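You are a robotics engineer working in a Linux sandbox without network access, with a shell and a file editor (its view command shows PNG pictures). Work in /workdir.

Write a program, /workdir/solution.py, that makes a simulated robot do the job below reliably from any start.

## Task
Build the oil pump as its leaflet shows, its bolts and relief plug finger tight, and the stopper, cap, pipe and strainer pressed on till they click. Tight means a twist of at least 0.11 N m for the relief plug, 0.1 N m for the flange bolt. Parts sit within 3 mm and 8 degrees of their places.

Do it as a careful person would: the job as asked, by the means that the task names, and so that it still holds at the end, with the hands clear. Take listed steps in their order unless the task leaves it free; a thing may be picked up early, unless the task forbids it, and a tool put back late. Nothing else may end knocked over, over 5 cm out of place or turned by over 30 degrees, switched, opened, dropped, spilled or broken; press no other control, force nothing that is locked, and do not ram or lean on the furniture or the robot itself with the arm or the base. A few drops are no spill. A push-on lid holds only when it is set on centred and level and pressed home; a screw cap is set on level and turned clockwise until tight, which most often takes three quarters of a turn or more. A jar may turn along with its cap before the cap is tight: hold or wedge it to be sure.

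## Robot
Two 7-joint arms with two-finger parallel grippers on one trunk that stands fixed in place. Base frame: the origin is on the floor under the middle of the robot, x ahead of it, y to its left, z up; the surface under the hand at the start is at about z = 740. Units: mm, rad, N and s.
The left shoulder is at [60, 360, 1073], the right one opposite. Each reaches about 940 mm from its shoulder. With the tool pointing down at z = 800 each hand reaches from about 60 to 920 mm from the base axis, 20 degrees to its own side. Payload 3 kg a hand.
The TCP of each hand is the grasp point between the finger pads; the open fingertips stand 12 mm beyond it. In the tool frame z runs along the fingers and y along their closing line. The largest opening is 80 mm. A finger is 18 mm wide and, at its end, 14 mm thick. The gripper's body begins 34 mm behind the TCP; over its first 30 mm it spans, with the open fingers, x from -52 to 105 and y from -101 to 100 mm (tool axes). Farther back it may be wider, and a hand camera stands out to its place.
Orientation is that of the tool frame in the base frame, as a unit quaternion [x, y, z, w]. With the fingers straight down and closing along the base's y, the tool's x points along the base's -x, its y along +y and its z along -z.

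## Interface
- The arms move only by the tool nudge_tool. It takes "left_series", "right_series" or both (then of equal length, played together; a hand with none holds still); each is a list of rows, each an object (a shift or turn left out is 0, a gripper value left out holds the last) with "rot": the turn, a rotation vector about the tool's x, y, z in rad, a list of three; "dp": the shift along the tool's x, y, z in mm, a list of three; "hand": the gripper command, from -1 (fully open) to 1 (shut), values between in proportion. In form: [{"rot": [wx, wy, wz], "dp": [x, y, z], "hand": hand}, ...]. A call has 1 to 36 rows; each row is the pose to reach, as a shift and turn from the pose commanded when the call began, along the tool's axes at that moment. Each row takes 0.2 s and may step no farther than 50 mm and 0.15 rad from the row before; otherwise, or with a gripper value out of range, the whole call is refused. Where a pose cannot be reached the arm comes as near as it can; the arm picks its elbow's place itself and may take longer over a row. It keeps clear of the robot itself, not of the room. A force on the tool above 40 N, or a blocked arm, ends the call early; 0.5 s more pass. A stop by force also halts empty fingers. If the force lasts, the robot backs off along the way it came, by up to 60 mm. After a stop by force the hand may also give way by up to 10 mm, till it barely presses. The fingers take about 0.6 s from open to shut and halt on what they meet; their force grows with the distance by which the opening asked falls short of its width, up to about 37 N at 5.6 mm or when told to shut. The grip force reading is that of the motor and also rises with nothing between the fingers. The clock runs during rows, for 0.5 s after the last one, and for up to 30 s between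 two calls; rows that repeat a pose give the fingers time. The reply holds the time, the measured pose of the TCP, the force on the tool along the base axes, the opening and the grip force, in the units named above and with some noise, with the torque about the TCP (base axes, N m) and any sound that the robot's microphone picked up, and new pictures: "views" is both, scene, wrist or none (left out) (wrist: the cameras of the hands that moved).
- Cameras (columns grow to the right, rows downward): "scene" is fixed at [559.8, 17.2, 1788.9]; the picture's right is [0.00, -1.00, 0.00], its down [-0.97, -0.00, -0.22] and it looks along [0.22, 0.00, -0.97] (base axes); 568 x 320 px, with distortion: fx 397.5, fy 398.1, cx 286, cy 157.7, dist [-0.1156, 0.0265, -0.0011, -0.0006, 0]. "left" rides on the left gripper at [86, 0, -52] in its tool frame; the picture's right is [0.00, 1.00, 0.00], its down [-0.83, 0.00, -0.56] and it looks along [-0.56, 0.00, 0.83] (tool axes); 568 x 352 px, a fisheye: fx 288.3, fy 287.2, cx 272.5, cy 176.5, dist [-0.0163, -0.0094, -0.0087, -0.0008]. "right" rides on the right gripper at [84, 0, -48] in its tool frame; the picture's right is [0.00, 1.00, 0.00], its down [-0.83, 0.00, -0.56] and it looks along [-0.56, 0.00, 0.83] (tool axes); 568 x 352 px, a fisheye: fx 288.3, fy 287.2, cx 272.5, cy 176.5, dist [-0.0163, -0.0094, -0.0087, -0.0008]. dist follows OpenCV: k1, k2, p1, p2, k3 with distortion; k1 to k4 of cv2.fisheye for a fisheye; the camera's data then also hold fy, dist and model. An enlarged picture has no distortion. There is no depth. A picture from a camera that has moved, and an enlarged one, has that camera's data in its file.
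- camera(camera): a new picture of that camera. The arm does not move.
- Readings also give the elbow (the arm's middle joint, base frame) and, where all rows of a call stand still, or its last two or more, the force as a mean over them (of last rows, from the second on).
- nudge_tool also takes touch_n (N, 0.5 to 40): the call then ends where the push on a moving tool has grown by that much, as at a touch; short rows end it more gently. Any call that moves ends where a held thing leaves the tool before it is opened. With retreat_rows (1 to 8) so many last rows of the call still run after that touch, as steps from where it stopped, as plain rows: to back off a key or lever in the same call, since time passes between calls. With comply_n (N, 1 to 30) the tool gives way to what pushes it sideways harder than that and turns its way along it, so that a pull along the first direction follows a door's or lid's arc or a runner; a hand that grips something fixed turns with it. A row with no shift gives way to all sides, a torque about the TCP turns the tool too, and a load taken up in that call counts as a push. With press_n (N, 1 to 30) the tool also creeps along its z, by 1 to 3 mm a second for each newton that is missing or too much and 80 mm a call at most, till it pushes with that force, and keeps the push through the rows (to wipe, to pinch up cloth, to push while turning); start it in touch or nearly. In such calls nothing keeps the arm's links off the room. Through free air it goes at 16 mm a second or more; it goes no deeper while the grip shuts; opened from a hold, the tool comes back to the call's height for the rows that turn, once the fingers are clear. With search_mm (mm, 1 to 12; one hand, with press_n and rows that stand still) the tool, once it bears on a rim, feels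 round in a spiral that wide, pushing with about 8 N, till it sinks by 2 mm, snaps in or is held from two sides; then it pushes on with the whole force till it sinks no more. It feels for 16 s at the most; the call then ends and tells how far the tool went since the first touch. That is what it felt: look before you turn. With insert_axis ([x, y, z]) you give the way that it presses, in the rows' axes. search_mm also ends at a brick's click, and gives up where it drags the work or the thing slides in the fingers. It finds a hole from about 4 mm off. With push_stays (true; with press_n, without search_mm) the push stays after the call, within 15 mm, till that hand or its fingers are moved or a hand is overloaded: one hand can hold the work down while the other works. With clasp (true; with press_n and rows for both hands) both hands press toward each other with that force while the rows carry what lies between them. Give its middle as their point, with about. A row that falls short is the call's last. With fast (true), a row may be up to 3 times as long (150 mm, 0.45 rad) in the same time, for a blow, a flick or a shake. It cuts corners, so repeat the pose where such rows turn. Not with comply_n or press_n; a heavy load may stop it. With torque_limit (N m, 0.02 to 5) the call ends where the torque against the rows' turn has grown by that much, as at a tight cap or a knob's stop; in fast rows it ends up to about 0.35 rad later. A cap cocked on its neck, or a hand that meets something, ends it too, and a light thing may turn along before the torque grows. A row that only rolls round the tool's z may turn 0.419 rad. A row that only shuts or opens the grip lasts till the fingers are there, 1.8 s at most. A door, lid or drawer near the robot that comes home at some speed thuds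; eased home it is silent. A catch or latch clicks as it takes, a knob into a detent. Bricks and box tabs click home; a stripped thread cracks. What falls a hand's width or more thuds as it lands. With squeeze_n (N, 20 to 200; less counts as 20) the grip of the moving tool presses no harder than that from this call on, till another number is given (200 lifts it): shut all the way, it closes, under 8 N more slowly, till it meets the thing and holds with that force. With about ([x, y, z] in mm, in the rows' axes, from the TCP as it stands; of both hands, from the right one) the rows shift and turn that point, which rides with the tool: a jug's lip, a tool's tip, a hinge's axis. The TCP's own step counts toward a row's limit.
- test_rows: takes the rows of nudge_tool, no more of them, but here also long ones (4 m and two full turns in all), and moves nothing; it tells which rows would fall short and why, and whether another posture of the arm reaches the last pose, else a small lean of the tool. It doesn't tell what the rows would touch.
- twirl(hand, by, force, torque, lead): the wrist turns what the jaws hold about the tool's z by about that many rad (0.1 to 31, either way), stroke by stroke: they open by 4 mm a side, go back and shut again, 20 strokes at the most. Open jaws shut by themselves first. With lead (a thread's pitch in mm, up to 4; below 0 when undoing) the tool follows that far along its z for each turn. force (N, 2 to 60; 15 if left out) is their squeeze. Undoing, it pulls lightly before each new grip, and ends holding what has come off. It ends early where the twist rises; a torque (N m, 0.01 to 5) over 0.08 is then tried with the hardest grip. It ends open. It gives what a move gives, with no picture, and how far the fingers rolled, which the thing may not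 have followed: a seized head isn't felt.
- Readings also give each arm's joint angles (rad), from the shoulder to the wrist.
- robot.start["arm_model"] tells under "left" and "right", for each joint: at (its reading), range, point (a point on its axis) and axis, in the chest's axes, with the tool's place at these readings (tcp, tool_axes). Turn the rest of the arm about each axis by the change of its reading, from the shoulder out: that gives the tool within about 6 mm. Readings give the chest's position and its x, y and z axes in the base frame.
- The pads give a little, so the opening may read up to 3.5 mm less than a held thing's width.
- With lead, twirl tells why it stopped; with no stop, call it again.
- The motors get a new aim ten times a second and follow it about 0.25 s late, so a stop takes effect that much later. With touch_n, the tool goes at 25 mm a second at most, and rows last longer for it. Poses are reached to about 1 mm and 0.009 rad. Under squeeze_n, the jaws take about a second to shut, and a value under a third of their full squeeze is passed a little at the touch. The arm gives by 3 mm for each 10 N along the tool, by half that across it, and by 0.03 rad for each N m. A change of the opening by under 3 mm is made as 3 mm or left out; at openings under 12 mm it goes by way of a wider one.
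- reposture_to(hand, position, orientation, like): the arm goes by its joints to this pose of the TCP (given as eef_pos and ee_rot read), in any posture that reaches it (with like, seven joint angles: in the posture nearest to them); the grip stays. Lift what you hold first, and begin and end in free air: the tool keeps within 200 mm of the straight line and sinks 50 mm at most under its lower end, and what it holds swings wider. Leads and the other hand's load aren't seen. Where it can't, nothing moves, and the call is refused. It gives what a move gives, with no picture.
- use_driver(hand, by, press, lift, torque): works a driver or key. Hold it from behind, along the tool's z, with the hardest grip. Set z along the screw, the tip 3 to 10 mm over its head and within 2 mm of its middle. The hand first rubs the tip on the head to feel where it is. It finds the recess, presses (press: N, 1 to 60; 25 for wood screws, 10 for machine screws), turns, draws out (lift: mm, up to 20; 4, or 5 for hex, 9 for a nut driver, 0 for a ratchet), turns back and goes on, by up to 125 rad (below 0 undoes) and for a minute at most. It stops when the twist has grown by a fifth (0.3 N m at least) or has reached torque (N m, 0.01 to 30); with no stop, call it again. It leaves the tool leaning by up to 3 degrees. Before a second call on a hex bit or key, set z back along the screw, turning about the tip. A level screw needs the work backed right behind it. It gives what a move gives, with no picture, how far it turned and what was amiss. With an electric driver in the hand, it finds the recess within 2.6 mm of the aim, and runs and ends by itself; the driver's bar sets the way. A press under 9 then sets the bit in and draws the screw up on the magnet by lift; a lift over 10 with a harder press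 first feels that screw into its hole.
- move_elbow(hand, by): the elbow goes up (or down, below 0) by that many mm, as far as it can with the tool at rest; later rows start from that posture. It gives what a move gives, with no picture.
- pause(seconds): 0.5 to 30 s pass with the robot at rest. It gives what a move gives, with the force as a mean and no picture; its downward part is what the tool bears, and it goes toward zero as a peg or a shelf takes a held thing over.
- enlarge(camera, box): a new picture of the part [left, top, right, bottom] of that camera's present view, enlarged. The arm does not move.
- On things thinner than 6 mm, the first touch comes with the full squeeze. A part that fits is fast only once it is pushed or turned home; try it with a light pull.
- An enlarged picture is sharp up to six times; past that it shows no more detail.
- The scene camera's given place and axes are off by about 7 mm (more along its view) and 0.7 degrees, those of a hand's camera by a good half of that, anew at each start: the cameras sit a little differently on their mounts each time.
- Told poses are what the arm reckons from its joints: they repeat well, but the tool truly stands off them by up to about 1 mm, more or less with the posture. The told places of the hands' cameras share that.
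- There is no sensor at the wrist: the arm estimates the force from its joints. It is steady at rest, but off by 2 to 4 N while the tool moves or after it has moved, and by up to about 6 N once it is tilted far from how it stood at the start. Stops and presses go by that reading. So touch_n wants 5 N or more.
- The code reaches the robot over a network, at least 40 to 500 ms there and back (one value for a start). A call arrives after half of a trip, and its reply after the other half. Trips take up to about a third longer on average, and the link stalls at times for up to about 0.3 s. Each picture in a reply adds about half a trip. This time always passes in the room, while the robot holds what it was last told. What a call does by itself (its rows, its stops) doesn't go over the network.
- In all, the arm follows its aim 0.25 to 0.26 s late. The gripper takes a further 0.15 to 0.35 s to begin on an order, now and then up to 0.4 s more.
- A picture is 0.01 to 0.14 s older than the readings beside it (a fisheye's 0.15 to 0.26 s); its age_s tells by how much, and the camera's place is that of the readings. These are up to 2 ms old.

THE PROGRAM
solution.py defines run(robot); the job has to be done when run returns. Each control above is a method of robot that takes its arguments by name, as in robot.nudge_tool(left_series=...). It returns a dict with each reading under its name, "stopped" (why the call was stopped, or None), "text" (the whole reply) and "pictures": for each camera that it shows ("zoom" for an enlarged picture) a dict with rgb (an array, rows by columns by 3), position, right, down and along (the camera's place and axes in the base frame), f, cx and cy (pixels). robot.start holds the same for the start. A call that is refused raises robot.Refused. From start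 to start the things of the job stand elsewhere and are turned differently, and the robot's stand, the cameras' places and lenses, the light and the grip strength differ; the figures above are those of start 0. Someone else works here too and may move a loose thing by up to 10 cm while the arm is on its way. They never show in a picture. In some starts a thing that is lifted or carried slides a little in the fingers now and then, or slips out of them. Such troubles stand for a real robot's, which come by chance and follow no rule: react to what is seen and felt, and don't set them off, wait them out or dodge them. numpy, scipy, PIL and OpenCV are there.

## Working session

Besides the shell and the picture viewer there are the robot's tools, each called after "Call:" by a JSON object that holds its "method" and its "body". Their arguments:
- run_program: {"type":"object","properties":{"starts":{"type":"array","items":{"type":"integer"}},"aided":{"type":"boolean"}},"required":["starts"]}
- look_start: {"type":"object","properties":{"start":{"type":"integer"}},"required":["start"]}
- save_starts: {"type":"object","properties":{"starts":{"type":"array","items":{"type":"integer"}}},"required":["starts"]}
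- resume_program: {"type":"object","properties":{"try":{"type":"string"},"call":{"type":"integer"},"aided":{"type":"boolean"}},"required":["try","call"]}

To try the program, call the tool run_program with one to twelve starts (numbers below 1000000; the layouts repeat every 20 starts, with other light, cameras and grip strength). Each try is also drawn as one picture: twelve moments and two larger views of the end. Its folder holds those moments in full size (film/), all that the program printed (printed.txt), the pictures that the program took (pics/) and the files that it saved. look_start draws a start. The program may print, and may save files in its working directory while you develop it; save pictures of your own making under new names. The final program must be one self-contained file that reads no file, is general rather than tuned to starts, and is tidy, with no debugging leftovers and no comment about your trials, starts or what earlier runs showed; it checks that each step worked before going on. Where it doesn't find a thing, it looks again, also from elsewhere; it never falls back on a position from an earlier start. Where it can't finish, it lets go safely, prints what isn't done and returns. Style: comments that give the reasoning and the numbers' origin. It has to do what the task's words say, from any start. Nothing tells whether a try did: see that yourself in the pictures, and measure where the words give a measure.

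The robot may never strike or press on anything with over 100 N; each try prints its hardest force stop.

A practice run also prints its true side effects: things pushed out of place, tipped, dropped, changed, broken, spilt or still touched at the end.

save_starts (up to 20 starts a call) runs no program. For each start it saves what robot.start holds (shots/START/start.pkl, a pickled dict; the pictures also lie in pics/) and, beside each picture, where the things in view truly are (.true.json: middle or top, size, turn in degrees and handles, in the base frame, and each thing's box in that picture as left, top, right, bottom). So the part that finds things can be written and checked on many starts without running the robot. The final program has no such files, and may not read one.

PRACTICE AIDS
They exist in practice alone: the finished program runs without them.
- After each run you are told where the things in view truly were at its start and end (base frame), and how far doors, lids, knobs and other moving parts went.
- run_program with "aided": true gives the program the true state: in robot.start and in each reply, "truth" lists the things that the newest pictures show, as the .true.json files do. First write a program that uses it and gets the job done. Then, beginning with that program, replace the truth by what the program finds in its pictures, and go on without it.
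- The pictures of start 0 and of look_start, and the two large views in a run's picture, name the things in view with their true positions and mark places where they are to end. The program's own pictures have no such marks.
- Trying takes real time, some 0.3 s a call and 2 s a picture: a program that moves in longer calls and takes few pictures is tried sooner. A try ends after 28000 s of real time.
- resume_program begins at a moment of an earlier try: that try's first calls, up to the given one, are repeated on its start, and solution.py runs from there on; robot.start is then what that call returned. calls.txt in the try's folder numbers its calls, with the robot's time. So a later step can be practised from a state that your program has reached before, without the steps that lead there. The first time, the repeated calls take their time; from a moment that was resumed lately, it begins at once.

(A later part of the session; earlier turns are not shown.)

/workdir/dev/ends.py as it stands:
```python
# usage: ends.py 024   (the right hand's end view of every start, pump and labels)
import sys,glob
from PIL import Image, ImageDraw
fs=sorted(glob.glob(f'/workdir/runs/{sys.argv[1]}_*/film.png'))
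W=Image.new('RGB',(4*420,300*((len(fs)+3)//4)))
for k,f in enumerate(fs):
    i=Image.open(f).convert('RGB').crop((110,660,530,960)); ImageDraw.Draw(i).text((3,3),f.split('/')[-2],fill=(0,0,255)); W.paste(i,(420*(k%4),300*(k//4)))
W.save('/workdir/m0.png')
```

Call:
{"method": "run_program", "body": {"starts": [145,146,147,148,149,150,151,152,153,154,155,156]}}

```text
start 145: the program ran to its end; ended at 1954 s after 1264 calls; force stops 0; side effects: none; picture: runs/034_start145/film.png
truly, at the start (base frame, mm): long shafted gear middle [835.0, 239.0, 802.0], turned -90.0 degrees; short shafted gear middle [835.0, 317.0, 782.0], turned -90.0 degrees; dowel pin middle [775.0, 344.0, 770.0], turned -90.0 degrees; dowel pin middle [720.0, 344.0, 770.0], turned -90.0 degrees; relief plunger middle [775.0, 240.0, 771.0], turned -90.0 degrees; relief spring middle [775.0, 292.0, 771.0], turned -90.0 degrees; pump gasket middle [695.0, -168.0, 761.0], turned -90.0 degrees; pump cover middle [835.0, -168.0, 765.0], turned -90.0 degrees; shaft collar middle [850.0, -272.0, 757.0], turned -90.0 degrees; drive sprocket middle [780.0, -295.0, 757.0], turned -90.0 degrees; relief plug middle [775.0, 395.0, 770.0], turned -90.0 degrees; flange bolt middle [720.0, 240.0, 773.0], turned -90.0 degrees; flange bolt middle [720.0, 292.0, 773.0], turned -90.0 degrees; flange bolt middle [668.0, 240.0, 773.0], turned -90.0 degrees; flange bolt middle [668.0, 292.0, 773.0], turned -90.0 degrees; outlet stopper middle [720.0, 395.0, 768.0], turned -90.0 degrees
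truly, at the end (base frame, mm): long shafted gear middle [780.0, 67.0, 816.0], turned -92.0 degrees; short shafted gear middle [780.0, 31.0, 796.0], turned -90.0 degrees; dowel pin middle [780.0, -1.0, 802.0], turned -154.0 degrees; dowel pin middle [780.0, 101.0, 803.0], turned -176.0 degrees; pump gasket middle [780.0, 50.0, 803.0], turned -90.0 degrees; pump cover middle [780.0, 50.0, 817.0], turned -90.0 degrees; shaft collar middle [780.0, 68.0, 835.0], turned -71.0 degrees; drive sprocket middle [780.0, 68.0, 845.0], turned -89.0 degrees; relief plug middle [780.0, -46.0, 826.0], turned -90.0 degrees; flange bolt middle [810.0, 98.0, 809.0], turned -109.0 degrees; flange bolt middle [810.0, 2.0, 809.0], turned -123.0 degrees; flange bolt middle [750.0, 2.0, 809.0], turned -98.0 degrees; flange bolt middle [750.0, 98.0, 809.0], turned -128.0 degrees; outlet stopper middle [818.0, 50.0, 823.0], turned -100.0 degrees; retaining cap middle [780.0, 68.0, 858.0], turned -80.0 degrees; pick-up pipe middle [742.0, 50.0, 843.0], turned -110.0 degrees
Trying again: the dowel 1 slipped out of the fingers.
Trying again: the cover slipped out of the fingers.
Trying again: the cover had to be laid down for a better grip.
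The pump is built.

start 146: the program ran to its end; ended at 2244 s after 1440 calls; force stops 1, the hardest at 40 N; side effects: none; picture: runs/034_start146/film.png
truly, at the start (base frame, mm): long shafted gear middle [835.0, 240.0, 802.0], turned -90.0 degrees; short shafted gear middle [835.0, 318.0, 782.0], turned -90.0 degrees; dowel pin middle [775.0, 344.0, 770.0], turned -90.0 degrees; dowel pin middle [720.0, 344.0, 770.0], turned -90.0 degrees; relief plunger middle [775.0, 240.0, 771.0], turned -90.0 degrees; relief spring middle [775.0, 292.0, 771.0], turned -90.0 degrees; pump gasket middle [695.0, -168.0, 761.0], turned -90.0 degrees; pump cover middle [835.0, -168.0, 765.0], turned -90.0 degrees; shaft collar middle [850.0, -272.0, 757.0], turned -90.0 degrees; drive sprocket middle [780.0, -295.0, 757.0], turned -90.0 degrees; relief plug middle [775.0, 395.0, 770.0], turned -90.0 degrees; flange bolt middle [720.0, 240.0, 773.0], turned -90.0 degrees; flange bolt middle [720.0, 292.0, 773.0], turned -90.0 degrees; flange bolt middle [668.0, 240.0, 773.0], turned -90.0 degrees; flange bolt middle [668.0, 292.0, 773.0], turned -90.0 degrees; outlet stopper middle [720.0, 395.0, 768.0], turned -90.0 degrees
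truly, at the end (base frame, mm): long shafted gear middle [780.0, 68.0, 816.0], turned -97.0 degrees; dowel pin middle [780.0, -1.0, 803.0], turned -116.0 degrees; dowel pin middle [780.0, 101.0, 803.0], turned -175.0 degrees; pump gasket middle [780.0, 50.0, 803.0], turned -90.0 degrees; pump cover middle [780.0, 50.0, 817.0], turned -90.0 degrees; shaft collar middle [780.0, 68.0, 835.0], turned -77.0 degrees; drive sprocket middle [780.0, 68.0, 845.0], turned -89.0 degrees; relief plug middle [780.0, -46.0, 826.0], turned -90.0 degrees; flange bolt middle [810.0, 98.0, 809.0], turned -113.0 degrees; flange bolt middle [750.0, 98.0, 809.0], turned -133.0 degrees; flange bolt middle [750.0, 2.0, 809.0], turned -103.0 degrees; flange bolt middle [810.0, 2.0, 809.0], turned -128.0 degrees; outlet stopper middle [818.0, 50.0, 823.0], turned 103.0 degrees; retaining cap middle [780.0, 68.0, 858.0], turned -71.0 degrees; pick-up pipe middle [742.0, 50.0, 843.0], turned -110.0 degrees; oil strainer middle [742.0, 50.0, 881.0], turned -70.0 degrees
Trying again: the dowel 1 slipped out of the fingers.
Trying again: the stopper slipped out of the fingers.
Trying again: the stopper slipped out of the fingers.
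Trying again: the stopper had to be laid down for a better grip.
Trying again: the stopper had to be laid down for a better grip.
Trying again: the stopper had to be laid down for a better grip.
Trying again: the collar slipped out of the fingers.
The pump is built.

start 147: the program ran to its end; ended at 1868 s after 1231 calls; force stops 0; side effects: none; picture: runs/034_start147/film.png
truly, at the start (base frame, mm): long shafted gear middle [835.0, 239.0, 802.0], turned -90.0 degrees; short shafted gear middle [835.0, 317.0, 782.0], turned -90.0 degrees; dowel pin middle [775.0, 344.0, 770.0], turned -90.0 degrees; dowel pin middle [720.0, 344.0, 770.0], turned -90.0 degrees; relief plunger middle [775.0, 240.0, 771.0], turned -90.0 degrees; relief spring middle [775.0, 292.0, 771.0], turned -90.0 degrees; pump gasket middle [695.0, -168.0, 761.0], turned -90.0 degrees; pump cover middle [835.0, -168.0, 765.0], turned -90.0 degrees; shaft collar middle [850.0, -272.0, 757.0], turned -90.0 degrees; drive sprocket middle [780.0, -295.0, 757.0], turned -90.0 degrees; relief plug middle [775.0, 395.0, 770.0], turned -90.0 degrees; flange bolt middle [720.0, 240.0, 773.0], turned -90.0 degrees; flange bolt middle [720.0, 292.0, 773.0], turned -90.0 degrees; flange bolt middle [668.0, 240.0, 773.0], turned -90.0 degrees; flange bolt middle [668.0, 292.0, 773.0], turned -90.0 degrees; outlet stopper middle [720.0, 395.0, 768.0], turned -90.0 degrees
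truly, at the end (base frame, mm): long shafted gear middle [780.0, 67.0, 816.0], turned -87.0 degrees; short shafted gear middle [780.0, 31.0, 796.0], turned -90.0 degrees; dowel pin middle [780.0, -2.0, 802.0], turned -136.0 degrees; dowel pin middle [780.0, 100.0, 803.0], turned -177.0 degrees; relief spring middle [780.0, -47.0, 803.0], turned -105.0 degrees; pump gasket middle [780.0, 49.0, 803.0], turned -90.0 degrees; pump cover middle [780.0, 49.0, 817.0], turned -90.0 degrees; shaft collar middle [780.0, 67.0, 835.0], turned -70.0 degrees; drive sprocket middle [780.0, 67.0, 845.0], turned -90.0 degrees; relief plug middle [780.0, -47.0, 826.0], turned -90.0 degrees; flange bolt middle [810.0, 97.0, 809.0], turned -106.0 degrees; flange bolt middle [750.0, 98.0, 809.0], turned -125.0 degrees; flange bolt middle [750.0, 2.0, 809.0], turned -97.0 degrees; flange bolt middle [810.0, 1.0, 809.0], turned -123.0 degrees; outlet stopper middle [818.0, 49.0, 823.0], turned -100.0 degrees; retaining cap middle [780.0, 67.0, 858.0], turned -80.0 degrees
Trying again: the relief spring slipped out of the fingers.
Trying again: the strainer slipped out of the fingers.
The pump is built.

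start 148: the program ran to its end; ended at 2021 s after 1342 calls; force stops 0; side effects: none; picture: runs/034_start148/film.png
truly, at the start (base frame, mm): long shafted gear middle [835.0, 240.0, 802.0], turned -90.0 degrees; short shafted gear middle [835.0, 318.0, 782.0], turned -90.0 degrees; dowel pin middle [775.0, 344.0, 770.0], turned -90.0 degrees; dowel pin middle [720.0, 344.0, 770.0], turned -90.0 degrees; relief plunger middle [775.0, 240.0, 771.0], turned -90.0 degrees; relief spring middle [775.0, 292.0, 771.0], turned -90.0 degrees; pump gasket middle [695.0, -168.0, 761.0], turned -90.0 degrees; pump cover middle [835.0, -168.0, 765.0], turned -90.0 degrees; shaft collar middle [850.0, -272.0, 757.0], turned -90.0 degrees; drive sprocket middle [780.0, -295.0, 757.0], turned -90.0 degrees; relief plug middle [775.0, 395.0, 770.0], turned -90.0 degrees; flange bolt middle [720.0, 240.0, 773.0], turned -90.0 degrees; flange bolt middle [720.0, 292.0, 773.0], turned -90.0 degrees; flange bolt middle [668.0, 240.0, 773.0], turned -90.0 degrees; flange bolt middle [668.0, 292.0, 773.0], turned -90.0 degrees; outlet stopper middle [720.0, 395.0, 768.0], turned -90.0 degrees
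truly, at the end (base frame, mm): long shafted gear middle [779.0, 68.0, 816.0], turned -106.0 degrees; short shafted gear middle [780.0, 32.0, 796.0], turned -76.0 degrees; dowel pin middle [780.0, 101.0, 803.0], turned -170.0 degrees; pump gasket middle [780.0, 50.0, 803.0], turned -90.0 degrees; pump cover middle [780.0, 50.0, 817.0], turned -90.0 degrees; shaft collar middle [780.0, 68.0, 835.0], turned -70.0 degrees; drive sprocket middle [780.0, 68.0, 845.0], turned -90.0 degrees; relief plug middle [780.0, -46.0, 826.0], turned -90.0 degrees; flange bolt middle [810.0, 2.0, 809.0], turned -121.0 degrees; flange bolt middle [750.0, 98.0, 809.0], turned -124.0 degrees; flange bolt middle [750.0, 2.0, 809.0], turned -95.0 degrees; flange bolt middle [810.0, 98.0, 809.0], turned -105.0 degrees; outlet stopper middle [818.0, 50.0, 823.0], turned -100.0 degrees; retaining cap middle [780.0, 68.0, 858.0], turned 42.0 degrees; pick-up pipe middle [742.0, 50.0, 843.0], turned -110.0 degrees; oil strainer middle [742.0, 50.0, 881.0], turned -69.0 degrees
Trying again: the relief plunger slipped out of the fingers.
Trying again: the relief plunger had to be laid down for a better grip.
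Trying again: the relief plug slipped out of the fingers.
Trying again: the cap slipped out of the fingers.
The pump is built.

start 149: the program ran to its end; ended at 1656 s after 1168 calls; force stops 0; side effects: none; picture: runs/034_start149/film.png
truly, at the start (base frame, mm): long shafted gear middle [835.0, 239.0, 802.0], turned -90.0 degrees; short shafted gear middle [835.0, 317.0, 782.0], turned -90.0 degrees; dowel pin middle [775.0, 344.0, 770.0], turned -90.0 degrees; dowel pin middle [720.0, 344.0, 770.0], turned -90.0 degrees; relief plunger middle [775.0, 240.0, 771.0], turned -90.0 degrees; relief spring middle [775.0, 292.0, 771.0], turned -90.0 degrees; pump gasket middle [695.0, -168.0, 761.0], turned -90.0 degrees; pump cover middle [835.0, -168.0, 765.0], turned -90.0 degrees; shaft collar middle [850.0, -272.0, 757.0], turned -90.0 degrees; drive sprocket middle [780.0, -295.0, 757.0], turned -90.0 degrees; relief plug middle [775.0, 395.0, 770.0], turned -90.0 degrees; flange bolt middle [720.0, 240.0, 773.0], turned -90.0 degrees; flange bolt middle [720.0, 292.0, 773.0], turned -90.0 degrees; flange bolt middle [668.0, 240.0, 773.0], turned -90.0 degrees; flange bolt middle [668.0, 292.0, 773.0], turned -90.0 degrees; outlet stopper middle [720.0, 395.0, 768.0], turned -90.0 degrees
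truly, at the end (base frame, mm): long shafted gear middle [780.0, 68.0, 816.0], turned -94.0 degrees; short shafted gear middle [780.0, 31.0, 796.0], turned -90.0 degrees; dowel pin middle [780.0, -1.0, 802.0], turned -137.0 degrees; dowel pin middle [780.0, 101.0, 803.0], turned -170.0 degrees; relief plunger middle [780.0, -46.0, 781.0], turned -110.0 degrees; relief spring middle [780.0, -46.0, 803.0], turned -108.0 degrees; pump gasket middle [780.0, 50.0, 803.0], turned -90.0 degrees; pump cover middle [780.0, 50.0, 817.0], turned -90.0 degrees; shaft collar middle [781.0, 68.0, 835.0], turned -71.0 degrees; drive sprocket middle [781.0, 68.0, 845.0], turned -89.0 degrees; relief plug middle [780.0, -46.0, 826.0], turned -90.0 degrees; flange bolt middle [810.0, 98.0, 809.0], turned -106.0 degrees; flange bolt middle [750.0, 98.0, 809.0], turned -125.0 degrees; flange bolt middle [750.0, 2.0, 809.0], turned -95.0 degrees; flange bolt middle [810.0, 2.0, 809.0], turned -122.0 degrees; outlet stopper middle [818.0, 50.0, 823.0], turned -101.0 degrees
The pump is built.

start 150: the program ran to its end; ended at 1716 s after 1163 calls; force stops 0; side effects: none; picture: runs/034_start150/film.png
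truly, at the start (base frame, mm): long shafted gear middle [835.0, 239.0, 802.0], turned -90.0 degrees; short shafted gear middle [835.0, 317.0, 782.0], turned -90.0 degrees; dowel pin middle [775.0, 344.0, 770.0], turned -90.0 degrees; dowel pin middle [720.0, 344.0, 770.0], turned -90.0 degrees; relief plunger middle [775.0, 240.0, 771.0], turned -90.0 degrees; relief spring middle [775.0, 292.0, 771.0], turned -90.0 degrees; pump gasket middle [695.0, -168.0, 761.0], turned -90.0 degrees; pump cover middle [835.0, -168.0, 765.0], turned -90.0 degrees; shaft collar middle [850.0, -272.0, 757.0], turned -90.0 degrees; drive sprocket middle [780.0, -295.0, 757.0], turned -90.0 degrees; relief plug middle [775.0, 395.0, 770.0], turned -90.0 degrees; flange bolt middle [720.0, 240.0, 773.0], turned -90.0 degrees; flange bolt middle [720.0, 292.0, 773.0], turned -90.0 degrees; flange bolt middle [668.0, 240.0, 773.0], turned -90.0 degrees; flange bolt middle [668.0, 292.0, 773.0], turned -90.0 degrees; outlet stopper middle [720.0, 395.0, 768.0], turned -90.0 degrees
truly, at the end (base frame, mm): long shafted gear middle [780.0, 68.0, 816.0], turned -100.0 degrees; short shafted gear middle [780.0, 32.0, 796.0], turned -83.0 degrees; dowel pin middle [780.0, 101.0, 803.0], turned -175.0 degrees; dowel pin middle [780.0, -1.0, 803.0], turned -136.0 degrees; relief plunger middle [780.0, -46.0, 781.0], turned -110.0 degrees; relief spring middle [781.0, -46.0, 803.0], turned -115.0 degrees; pump gasket middle [780.0, 50.0, 803.0], turned -90.0 degrees; pump cover middle [780.0, 50.0, 817.0], turned -90.0 degrees; shaft collar middle [780.0, 68.0, 835.0], turned -70.0 degrees; drive sprocket middle [780.0, 68.0, 845.0], turned -90.0 degrees; relief plug middle [780.0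, -46.0, 826.0], turned -90.0 degrees; flange bolt middle [810.0, 98.0, 809.0], turned -109.0 degrees; flange bolt middle [750.0, 98.0, 809.0], turned -127.0 degrees; flange bolt middle [750.0, 2.0, 809.0], turned -98.0 degrees; flange bolt middle [810.0, 2.0, 809.0], turned -124.0 degrees; outlet stopper middle [818.0, 50.0, 823.0], turned -100.0 degrees
The pump is built.

start 151: the program ran to its end; ended at 1880 s after 1410 calls; force stops 0; side effects: none; picture: runs/034_start151/film.png
truly, at the start (base frame, mm): long shafted gear middle [835.0, 239.0, 802.0], turned -90.0 degrees; short shafted gear middle [835.0, 317.0, 782.0], turned -90.0 degrees; dowel pin middle [775.0, 344.0, 770.0], turned -90.0 degrees; dowel pin middle [720.0, 344.0, 770.0], turned -90.0 degrees; relief plunger middle [775.0, 240.0, 771.0], turned -90.0 degrees; relief spring middle [775.0, 292.0, 771.0], turned -90.0 degrees; pump gasket middle [695.0, -168.0, 761.0], turned -90.0 degrees; pump cover middle [835.0, -168.0, 765.0], turned -90.0 degrees; shaft collar middle [850.0, -272.0, 757.0], turned -90.0 degrees; drive sprocket middle [780.0, -295.0, 757.0], turned -90.0 degrees; relief plug middle [775.0, 395.0, 770.0], turned -90.0 degrees; flange bolt middle [720.0, 240.0, 773.0], turned -90.0 degrees; flange bolt middle [720.0, 292.0, 773.0], turned -90.0 degrees; flange bolt middle [668.0, 240.0, 773.0], turned -90.0 degrees; flange bolt middle [668.0, 292.0, 773.0], turned -90.0 degrees; outlet stopper middle [720.0, 395.0, 768.0], turned -90.0 degrees
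truly, at the end (base frame, mm): pump gasket middle [780.0, 49.0, 803.0], turned -90.0 degrees; pump cover middle [779.0, 49.0, 817.0], turned -90.0 degrees; shaft collar middle [779.0, 67.0, 835.0], turned -60.0 degrees; drive sprocket middle [779.0, 67.0, 845.0], turned -89.0 degrees; relief plug middle [780.0, -46.0, 826.0], turned -90.0 degrees; flange bolt middle [810.0, 97.0, 809.0], turned -107.0 degrees; flange bolt middle [810.0, 1.0, 809.0], turned -123.0 degrees; flange bolt middle [750.0, 2.0, 809.0], turned -96.0 degrees; flange bolt middle [750.0, 98.0, 809.0], turned -126.0 degrees; outlet stopper middle [817.0, 50.0, 823.0], turned -101.0 degrees; retaining cap middle [780.0, 68.0, 858.0], turned -70.0 degrees; pick-up pipe middle [741.0, 49.0, 843.0], turned 49.0 degrees; oil strainer middle [741.0, 49.0, 881.0], turned -70.0 degrees; pump body middle [780.0, 28.0, 787.0], turned -90.0 degrees
Trying again: the dowel 1 slipped out of the fingers.
Trying again: the relief plunger slipped out of the fingers.
Trying again: the relief plunger had to be laid down for a better grip.
Trying again: the collar has been moved.
Trying again: the pipe slipped out of the fingers.
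Trying again: the pipe slipped out of the fingers.
Trying again: the pipe had to be laid down for a better grip.
The pump is built.

start 152: the program ran to its end; ended at 2341 s after 1458 calls; force stops 0; side effects: none; picture: runs/034_start152/film.png
truly, at the start (base frame, mm): long shafted gear middle [835.0, 239.0, 802.0], turned -90.0 degrees; short shafted gear middle [835.0, 317.0, 782.0], turned -90.0 degrees; dowel pin middle [775.0, 344.0, 770.0], turned -90.0 degrees; dowel pin middle [720.0, 344.0, 770.0], turned -90.0 degrees; relief plunger middle [775.0, 240.0, 771.0], turned -90.0 degrees; relief spring middle [775.0, 292.0, 771.0], turned -90.0 degrees; pump gasket middle [695.0, -168.0, 761.0], turned -90.0 degrees; pump cover middle [835.0, -168.0, 765.0], turned -90.0 degrees; shaft collar middle [850.0, -272.0, 757.0], turned -90.0 degrees; drive sprocket middle [780.0, -295.0, 757.0], turned -90.0 degrees; relief plug middle [775.0, 395.0, 770.0], turned -90.0 degrees; flange bolt middle [720.0, 240.0, 773.0], turned -90.0 degrees; flange bolt middle [720.0, 292.0, 773.0], turned -90.0 degrees; flange bolt middle [668.0, 240.0, 773.0], turned -90.0 degrees; flange bolt middle [668.0, 292.0, 773.0], turned -90.0 degrees; outlet stopper middle [720.0, 395.0, 768.0], turned -90.0 degrees
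truly, at the end (base frame, mm): long shafted gear middle [780.0, 67.0, 816.0], turned -94.0 degrees; dowel pin middle [780.0, -2.0, 803.0], turned -147.0 degrees; pump gasket middle [780.0, 49.0, 803.0], turned -90.0 degrees; pump cover middle [780.0, 49.0, 817.0], turned -90.0 degrees; shaft collar middle [780.0, 68.0, 835.0], turned -71.0 degrees; drive sprocket middle [780.0, 67.0, 845.0], turned -89.0 degrees; relief plug middle [780.0, -46.0, 826.0], turned -90.0 degrees; flange bolt middle [810.0, 97.0, 809.0], turned -66.0 degrees; flange bolt middle [750.0, 98.0, 809.0], turned -125.0 degrees; flange bolt middle [750.0, 2.0, 809.0], turned -95.0 degrees; flange bolt middle [810.0, 1.0, 809.0], turned -121.0 degrees; outlet stopper middle [818.0, 49.0, 823.0], turned -99.0 degrees; retaining cap middle [780.0, 67.0, 858.0], turned -80.0 degrees; pick-up pipe middle [742.0, 49.0, 843.0], turned -110.0 degrees; oil strainer middle [742.0, 49.0, 881.0], turned -62.0 degrees; green kit board middle [750.0, 50.0, 753.0], turned -90.0 degrees
Trying again: the gasket isn't in its seat.
Trying again: the gasket had to be laid down for a better grip.
Trying again: the flange bolt 2 slipped out of the fingers.
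Trying again: the flange bolt 3 slipped out of the fingers.
Trying again: the flange bolt 3 had to be laid down for a better grip.
Trying again: the flange bolt 3 had to be laid down for a better grip.
Trying again: the strainer slipped out of the fingers.
The pump is built.

start 153: the program ran to its end; ended at 1881 s after 1293 calls; force stops 0; side effects: none; picture: runs/034_start153/film.png
truly, at the start (base frame, mm): long shafted gear middle [835.0, 240.0, 802.0], turned -90.0 degrees; short shafted gear middle [835.0, 318.0, 782.0], turned -90.0 degrees; dowel pin middle [775.0, 344.0, 770.0], turned -90.0 degrees; dowel pin middle [720.0, 344.0, 770.0], turned -90.0 degrees; relief plunger middle [775.0, 240.0, 771.0], turned -90.0 degrees; relief spring middle [775.0, 292.0, 771.0], turned -90.0 degrees; pump gasket middle [695.0, -168.0, 761.0], turned -90.0 degrees; pump cover middle [835.0, -168.0, 765.0], turned -90.0 degrees; shaft collar middle [850.0, -272.0, 757.0], turned -90.0 degrees; drive sprocket middle [780.0, -295.0, 757.0], turned -90.0 degrees; relief plug middle [775.0, 395.0, 770.0], turned -90.0 degrees; flange bolt middle [720.0, 240.0, 773.0], turned -90.0 degrees; flange bolt middle [720.0, 292.0, 773.0], turned -90.0 degrees; flange bolt middle [668.0, 240.0, 773.0], turned -90.0 degrees; flange bolt middle [668.0, 292.0, 773.0], turned -90.0 degrees; outlet stopper middle [720.0, 395.0, 768.0], turned -90.0 degrees
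truly, at the end (base frame, mm): long shafted gear middle [780.0, 67.0, 816.0], turned -104.0 degrees; pump gasket middle [779.0, 50.0, 803.0], turned -90.0 degrees; pump cover middle [780.0, 50.0, 817.0], turned -90.0 degrees; shaft collar middle [780.0, 68.0, 835.0], turned -139.0 degrees; drive sprocket middle [780.0, 68.0, 845.0], turned -90.0 degrees; relief plug middle [780.0, -46.0, 826.0], turned -90.0 degrees; flange bolt middle [810.0, 98.0, 809.0], turned -110.0 degrees; flange bolt middle [750.0, 98.0, 809.0], turned -130.0 degrees; flange bolt middle [750.0, 2.0, 809.0], turned -100.0 degrees; flange bolt middle [810.0, 2.0, 809.0], turned -126.0 degrees; outlet stopper middle [818.0, 50.0, 823.0], turned -100.0 degrees; retaining cap middle [780.0, 68.0, 858.0], turned -82.0 degrees; pick-up pipe middle [742.0, 50.0, 843.0], turned -109.0 degrees; oil strainer middle [742.0, 50.0, 881.0], turned -76.0 degrees; green kit board middle [750.0, 50.0, 753.0], turned -90.0 degrees; pump body middle [780.0, 28.0, 787.0], turned -90.0 degrees
Trying again: the gasket slipped out of the fingers.
Trying again: the flange bolt 4 slipped out of the fingers.
Trying again: the collar slipped out of the fingers.
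Trying again: the strainer slipped out of the fingers.
The pump is built.

start 154: the program ran to its end; ended at 1860 s after 1146 calls; force stops 0; side effects: none; picture: runs/034_start154/film.png
truly, at the start (base frame, mm): long shafted gear middle [835.0, 239.0, 802.0], turned -90.0 degrees; short shafted gear middle [835.0, 317.0, 782.0], turned -90.0 degrees; dowel pin middle [775.0, 344.0, 770.0], turned -90.0 degrees; dowel pin middle [720.0, 344.0, 770.0], turned -90.0 degrees; relief plunger middle [775.0, 240.0, 771.0], turned -90.0 degrees; relief spring middle [775.0, 292.0, 771.0], turned -90.0 degrees; pump gasket middle [695.0, -168.0, 761.0], turned -90.0 degrees; pump cover middle [835.0, -168.0, 765.0], turned -90.0 degrees; shaft collar middle [850.0, -272.0, 757.0], turned -90.0 degrees; drive sprocket middle [780.0, -295.0, 757.0], turned -90.0 degrees; relief plug middle [775.0, 395.0, 770.0], turned -90.0 degrees; flange bolt middle [720.0, 240.0, 773.0], turned -90.0 degrees; flange bolt middle [720.0, 292.0, 773.0], turned -90.0 degrees; flange bolt middle [668.0, 240.0, 773.0], turned -90.0 degrees; flange bolt middle [668.0, 292.0, 773.0], turned -90.0 degrees; outlet stopper middle [720.0, 395.0, 768.0], turned -90.0 degrees
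truly, at the end (base frame, mm): long shafted gear middle [780.0, 67.0, 816.0], turned -83.0 degrees; short shafted gear middle [780.0, 31.0, 796.0], turned -93.0 degrees; dowel pin middle [780.0, -1.0, 803.0], turned -141.0 degrees; dowel pin middle [780.0, 101.0, 802.0], turned -176.0 degrees; relief plunger middle [780.0, -46.0, 781.0], turned -94.0 degrees; relief spring middle [780.0, -47.0, 803.0], turned -117.0 degrees; pump gasket middle [780.0, 50.0, 803.0], turned -90.0 degrees; pump cover middle [780.0, 50.0, 817.0], turned -90.0 degrees; shaft collar middle [780.0, 68.0, 835.0], turned -70.0 degrees; drive sprocket middle [780.0, 68.0, 845.0], turned -90.0 degrees; relief plug middle [780.0, -46.0, 826.0], turned -90.0 degrees; flange bolt middle [810.0, 98.0, 809.0], turned -107.0 degrees; flange bolt middle [750.0, 98.0, 809.0], turned -126.0 degrees; flange bolt middle [750.0, 2.0, 809.0], turned -97.0 degrees; flange bolt middle [810.0, 2.0, 809.0], turned -122.0 degrees; outlet stopper middle [818.0, 50.0, 823.0], turned -101.0 degrees
The pump is built.

start 155: the program ran to its end; ended at 1801 s after 1162 calls; force stops 0; side effects: none; picture: runs/034_start155/film.png
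truly, at the start (base frame, mm): long shafted gear middle [835.0, 239.0, 802.0], turned -90.0 degrees; short shafted gear middle [835.0, 317.0, 782.0], turned -90.0 degrees; dowel pin middle [775.0, 344.0, 770.0], turned -90.0 degrees; dowel pin middle [720.0, 344.0, 770.0], turned -90.0 degrees; relief plunger middle [775.0, 240.0, 771.0], turned -90.0 degrees; relief spring middle [775.0, 292.0, 771.0], turned -90.0 degrees; pump gasket middle [695.0, -168.0, 761.0], turned -90.0 degrees; pump cover middle [835.0, -168.0, 765.0], turned -90.0 degrees; shaft collar middle [850.0, -272.0, 757.0], turned -90.0 degrees; drive sprocket middle [780.0, -295.0, 757.0], turned -90.0 degrees; relief plug middle [775.0, 395.0, 770.0], turned -90.0 degrees; flange bolt middle [720.0, 240.0, 773.0], turned -90.0 degrees; flange bolt middle [720.0, 292.0, 773.0], turned -90.0 degrees; flange bolt middle [668.0, 240.0, 773.0], turned -90.0 degrees; flange bolt middle [668.0, 292.0, 773.0], turned -90.0 degrees; outlet stopper middle [720.0, 395.0, 768.0], turned -90.0 degrees
truly, at the end (base frame, mm): long shafted gear middle [780.0, 67.0, 816.0], turned -94.0 degrees; short shafted gear middle [780.0, 31.0, 796.0], turned -90.0 degrees; dowel pin middle [780.0, -1.0, 803.0], turned -136.0 degrees; dowel pin middle [780.0, 101.0, 803.0], turned -175.0 degrees; relief plunger middle [780.0, -47.0, 781.0], turned -98.0 degrees; relief spring middle [779.0, -46.0, 803.0], turned -110.0 degrees; pump gasket middle [780.0, 50.0, 803.0], turned -90.0 degrees; pump cover middle [780.0, 49.0, 817.0], turned -90.0 degrees; shaft collar middle [780.0, 67.0, 835.0], turned -71.0 degrees; drive sprocket middle [780.0, 67.0, 845.0], turned -89.0 degrees; relief plug middle [780.0,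 -46.0, 826.0], turned -90.0 degrees; flange bolt middle [810.0, 98.0, 809.0], turned -112.0 degrees; flange bolt middle [810.0, 2.0, 809.0], turned -127.0 degrees; flange bolt middle [750.0, 2.0, 809.0], turned -101.0 degrees; flange bolt middle [750.0, 98.0, 809.0], turned -130.0 degrees; outlet stopper middle [818.0, 49.0, 823.0], turned -99.0 degrees
The pump is built.

start 156: the program ran to its end; ended at 2027 s after 1212 calls; force stops 0; side effects: none; picture: runs/034_start156/film.png
truly, at the start (base frame, mm): long shafted gear middle [835.0, 239.0, 802.0], turned -90.0 degrees; short shafted gear middle [835.0, 317.0, 782.0], turned -90.0 degrees; dowel pin middle [775.0, 344.0, 770.0], turned -90.0 degrees; dowel pin middle [720.0, 344.0, 770.0], turned -90.0 degrees; relief plunger middle [775.0, 240.0, 771.0], turned -90.0 degrees; relief spring middle [775.0, 292.0, 771.0], turned -90.0 degrees; pump gasket middle [695.0, -168.0, 761.0], turned -90.0 degrees; pump cover middle [835.0, -168.0, 765.0], turned -90.0 degrees; shaft collar middle [850.0, -272.0, 757.0], turned -90.0 degrees; drive sprocket middle [780.0, -295.0, 757.0], turned -90.0 degrees; relief plug middle [775.0, 395.0, 770.0], turned -90.0 degrees; flange bolt middle [720.0, 240.0, 773.0], turned -90.0 degrees; flange bolt middle [720.0, 292.0, 773.0], turned -90.0 degrees; flange bolt middle [668.0, 240.0, 773.0], turned -90.0 degrees; flange bolt middle [668.0, 292.0, 773.0], turned -90.0 degrees; outlet stopper middle [720.0, 395.0, 768.0], turned -90.0 degrees
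truly, at the end (base frame, mm): long shafted gear middle [780.0, 67.0, 816.0], turned -96.0 degrees; short shafted gear middle [780.0, 31.0, 796.0], turned -88.0 degrees; dowel pin middle [780.0, 101.0, 802.0], turned -176.0 degrees; dowel pin middle [780.0, -1.0, 802.0], turned -141.0 degrees; relief plunger middle [780.0, -46.0, 781.0], turned -110.0 degrees; relief spring middle [779.0, -46.0, 803.0], turned -106.0 degrees; pump gasket middle [780.0, 50.0, 803.0], turned -90.0 degrees; pump cover middle [780.0, 50.0, 817.0], turned -90.0 degrees; shaft collar middle [780.0, 68.0, 835.0], turned -71.0 degrees; drive sprocket middle [780.0, 68.0, 845.0], turned -90.0 degrees; relief plug middle [780.0, -46.0, 826.0], turned -89.0 degrees; flange bolt middle [810.0, 98.0, 809.0], turned -112.0 degrees; flange bolt middle [810.0, 2.0, 809.0], turned -129.0 degrees; flange bolt middle [750.0, 2.0, 809.0], turned -104.0 degrees; flange bolt middle [750.0, 98.0, 809.0], turned -133.0 degrees; outlet stopper middle [818.0, 50.0, 823.0], turned -102.0 degrees
The pump is built.
```

```bash
cd /workdir && cmp solution.py dev/final_034.py && echo same && python3 dev/ends.py 034; ls runs | grep '^034'; for d in runs/034_*; do echo "== $d $(grep -c 'slipped out' $d/printed.txt)"; done; cat runs/034_*/printed.txt | grep -c "slipped out"
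```

```text
same
034_start145
034_start146
034_start147
034_start148
034_start149
034_start150
034_start151
034_start152
034_start153
034_start154
034_start155
034_start156
== runs/034_start145 2
== runs/034_start146 4
== runs/034_start147 2
== runs/034_start148 3
== runs/034_start149 0
== runs/034_start150 0
== runs/034_start151 4
== runs/034_start152 3
== runs/034_start153 4
== runs/034_start154 0
== runs/034_start155 0
== runs/034_start156 0
22
```

```bash
cd /workdir && for d in runs/034_*; do echo "== $d"; cat $d/printed.txt | head -40; done
```

```text
== runs/034_start145
Trying again: the dowel 1 slipped out of the fingers.
Trying again: the cover slipped out of the fingers.
Trying again: the cover had to be laid down for a better grip.
The pump is built.
== runs/034_start146
Trying again: the dowel 1 slipped out of the fingers.
Trying again: the stopper slipped out of the fingers.
Trying again: the stopper slipped out of the fingers.
Trying again: the stopper had to be laid down for a better grip.
Trying again: the stopper had to be laid down for a better grip.
Trying again: the stopper had to be laid down for a better grip.
Trying again: the collar slipped out of the fingers.
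The pump is built.
== runs/034_start147
Trying again: the relief spring slipped out of the fingers.
Trying again: the strainer slipped out of the fingers.
The pump is built.
== runs/034_start148
Trying again: the relief plunger slipped out of the fingers.
Trying again: the relief plunger had to be laid down for a better grip.
Trying again: the relief plug slipped out of the fingers.
Trying again: the cap slipped out of the fingers.
The pump is built.
== runs/034_start149
The pump is built.
== runs/034_start150
The pump is built.
== runs/034_start151
Trying again: the dowel 1 slipped out of the fingers.
Trying again: the relief plunger slipped out of the fingers.
Trying again: the relief plunger had to be laid down for a better grip.
Trying again: the collar has been moved.
Trying again: the pipe slipped out of the fingers.
Trying again: the pipe slipped out of the fingers.
Trying again: the pipe had to be laid down for a better grip.
The pump is built.
== runs/034_start152
Trying again: the gasket isn't in its seat.
Trying again: the gasket had to be laid down for a better grip.
Trying again: the flange bolt 2 slipped out of the fingers.
Trying again: the flange bolt 3 slipped out of the fingers.
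Trying again: the flange bolt 3 had to be laid down for a better grip.
Trying again: the flange bolt 3 had to be laid down for a better grip.
Trying again: the strainer slipped out of the fingers.
The pump is built.
== runs/034_start153
Trying again: the gasket slipped out of the fingers.
Trying again: the flange bolt 4 slipped out of the fingers.
Trying again: the collar slipped out of the fingers.
Trying again: the strainer slipped out of the fingers.
The pump is built.
== runs/034_start154
The pump is built.
== runs/034_start155
The pump is built.
== runs/034_start156
The pump is built.
```

View /workdir/m0.png

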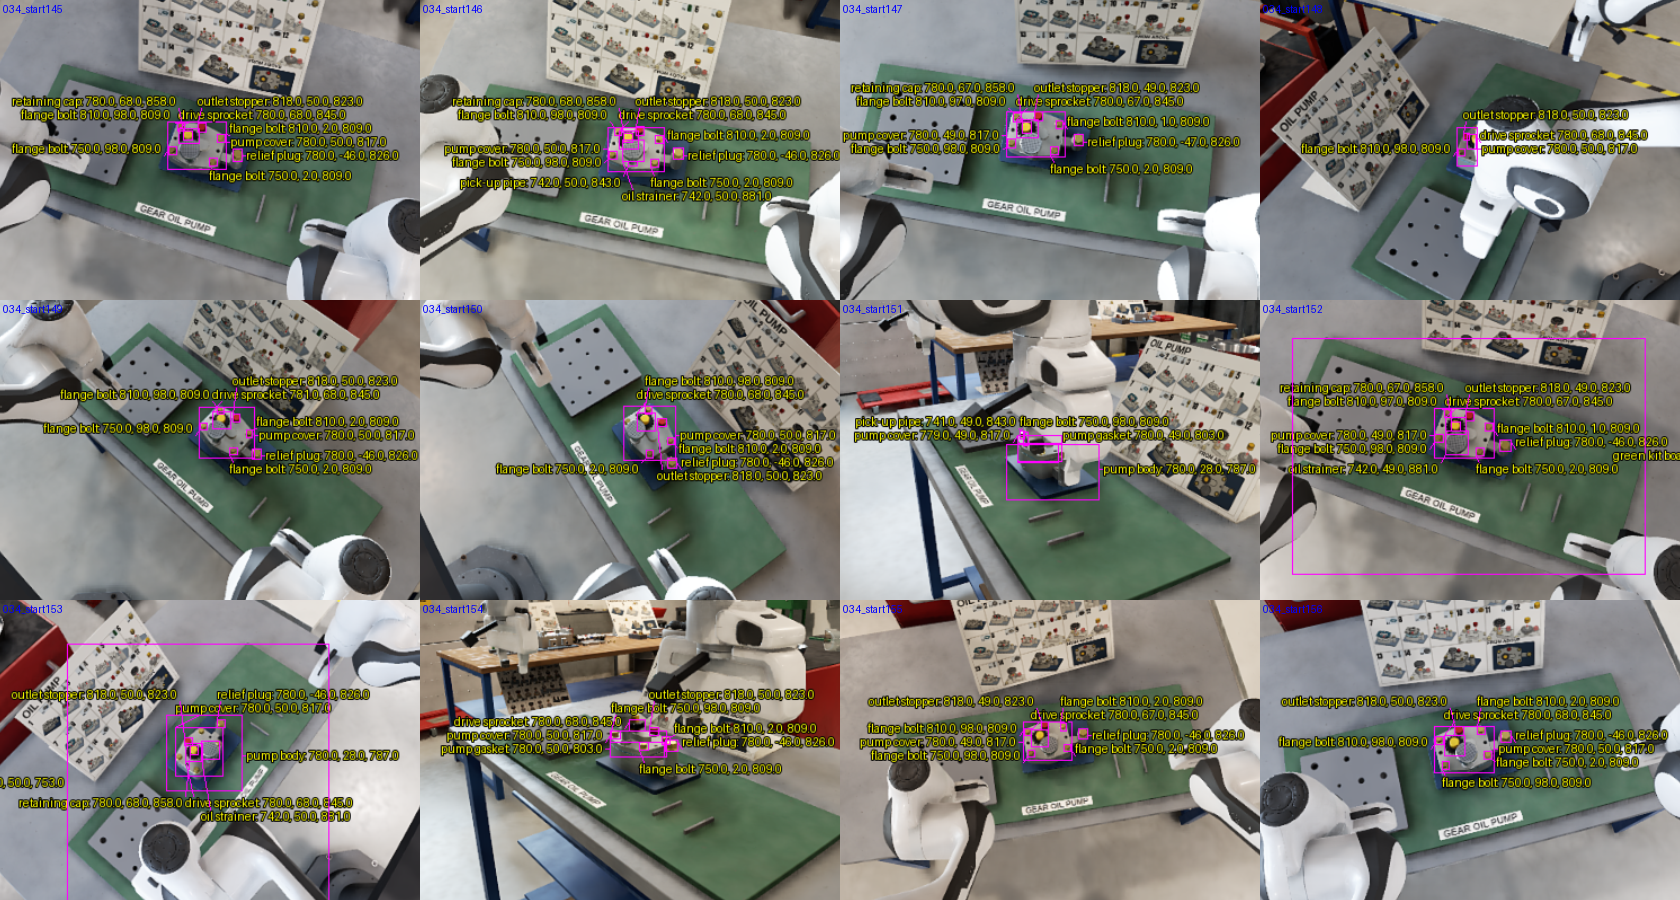

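```bash
cd /workdir && cat dev/ends.py; python3 -c "
from PIL import Image
print(Image.open('m0.png').size)"; ls runs/034_start145 | head -20
```

```text
# usage: ends.py 024   (the right hand's end view of every start, pump and labels)
import sys,glob
from PIL import Image, ImageDraw
fs=sorted(glob.glob(f'/workdir/runs/{sys.argv[1]}_*/film.png'))
W=Image.new('RGB',(4*420,300*((len(fs)+3)//4)))
for k,f in enumerate(fs):
    i=Image.open(f).convert('RGB').crop((110,660,530,960)); ImageDraw.Draw(i).text((3,3),f.split('/')[-2],fill=(0,0,255)); W.paste(i,(420*(k%4),300*(k//4)))
W.save('/workdir/m0.png')
(1680, 900)
calls.txt
film
film.png
pics
printed.txt
solution.py
```

View /workdir/runs/034_start151/film.png

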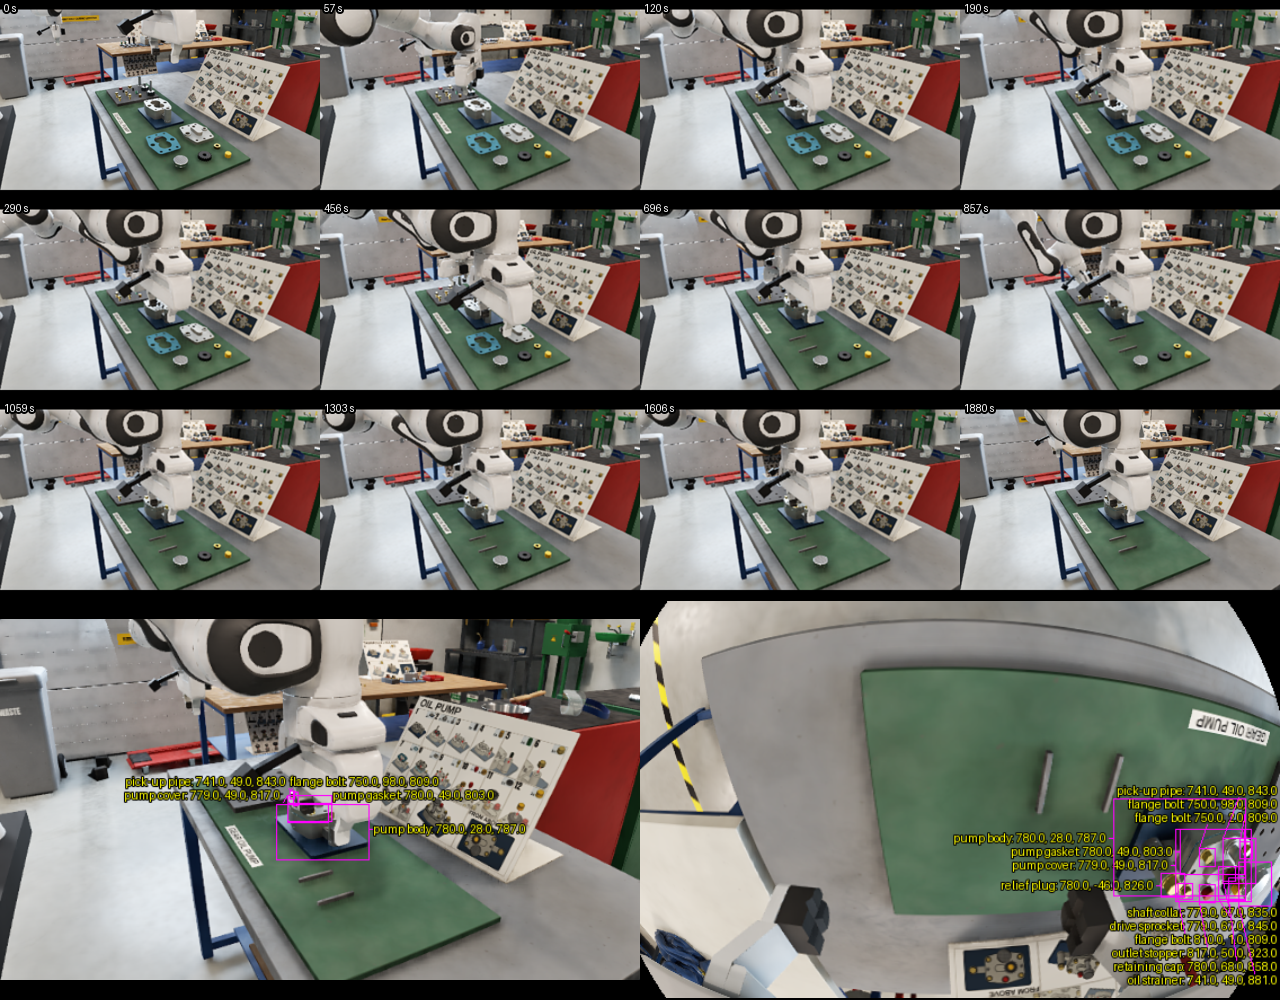

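View /workdir/runs/034_start148/film.png

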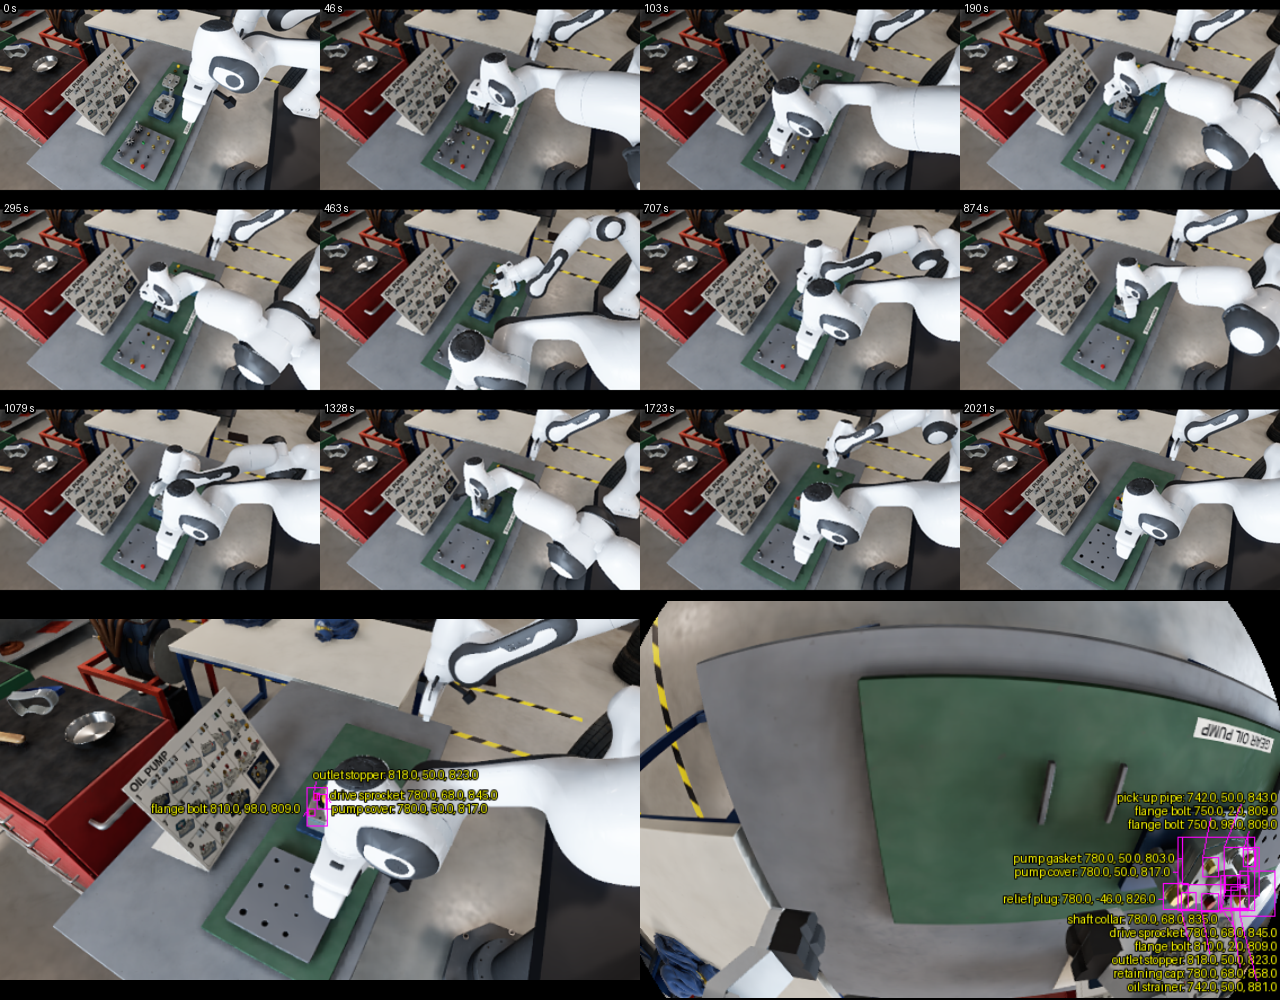

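```bash
cd /workdir && for s in 148 151 154 149; do echo "== $s"; tail -n 6 runs/034_start$s/calls.txt | cut -c1-260; ls runs/034_start$s/film; done; grep -n -i "rail\|rods\|bars" solution.py | head; sed -n '/^def run/,$p' solution.py
```

```text
== 148
1337 2013.9 s nudge_tool
1338 2015.4 s nudge_tool
1339 2016.7 s pause
1340 2016.9 s enlarge
1341 2018.1 s nudge_tool
1342 2021.0 s nudge_tool
00_0s.png
01_46s.png
02_103s.png
03_190s.png
04_295s.png
05_463s.png
06_707s.png
07_874s.png
08_1079s.png
09_1328s.png
10_1723s.png
11_2021s.png
== 151
1405 1874.1 s nudge_tool
1406 1875.5 s nudge_tool
1407 1876.5 s pause
1408 1876.6 s enlarge
1409 1877.5 s nudge_tool
1410 1880.1 s nudge_tool
00_0s.png
01_57s.png
02_120s.png
03_190s.png
04_290s.png
05_456s.png
06_696s.png
07_857s.png
08_1059s.png
09_1303s.png
10_1606s.png
11_1880s.png
== 154
1141 1853.2 s nudge_tool
1142 1854.8 s nudge_tool
1143 1856.2 s pause
1144 1856.6 s enlarge
1145 1857.9 s nudge_tool
1146 1860.2 s nudge_tool
00_0s.png
01_50s.png
02_96s.png
03_171s.png
04_274s.png
05_427s.png
06_656s.png
07_811s.png
08_999s.png
09_1232s.png
10_1518s.png
11_1860s.png
== 149
1163 1649.1 s nudge_tool
1164 1650.6 s nudge_tool
1165 1651.8 s pause
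1166 1651.9 s enlarge
1167 1652.9 s nudge_tool
1168 1655.8 s nudge_tool
00_0s.png
01_53s.png
02_100s.png
03_175s.png
04_273s.png
05_418s.png
06_576s.png
07_750s.png
08_928s.png
09_1145s.png
10_1413s.png
11_1656s.png
240:MAT, RAILS, BASE, TRAY, TOWER_TOP = -50, -42, -40, -36, 20.5    # levels in the pump's frame
790:        Part("gasket", GASKET, RAILS, 2, 38, 7, (0, 0, 2.2), 9, 10.5),
1073:                if shape is GASKET:     # it lies on two rails
1242:    # Flat on the mat or askew, it may be taken between a lobe and an end, to be put back on its rails.
def run(robot):
    job, done = Job(robot), 0
    try:
        job.survey()
        for part in job.parts:
            job.mount(part)
            done += 1
        print("The pump is built.")
    except Exception as trouble:        # whatever has gone wrong, the hands have to end empty and clear
        print(f"Stopped: {trouble}.  Not done: {', '.join(part.name for part in job.parts[done:])}.")
    job.clear_hands()
```

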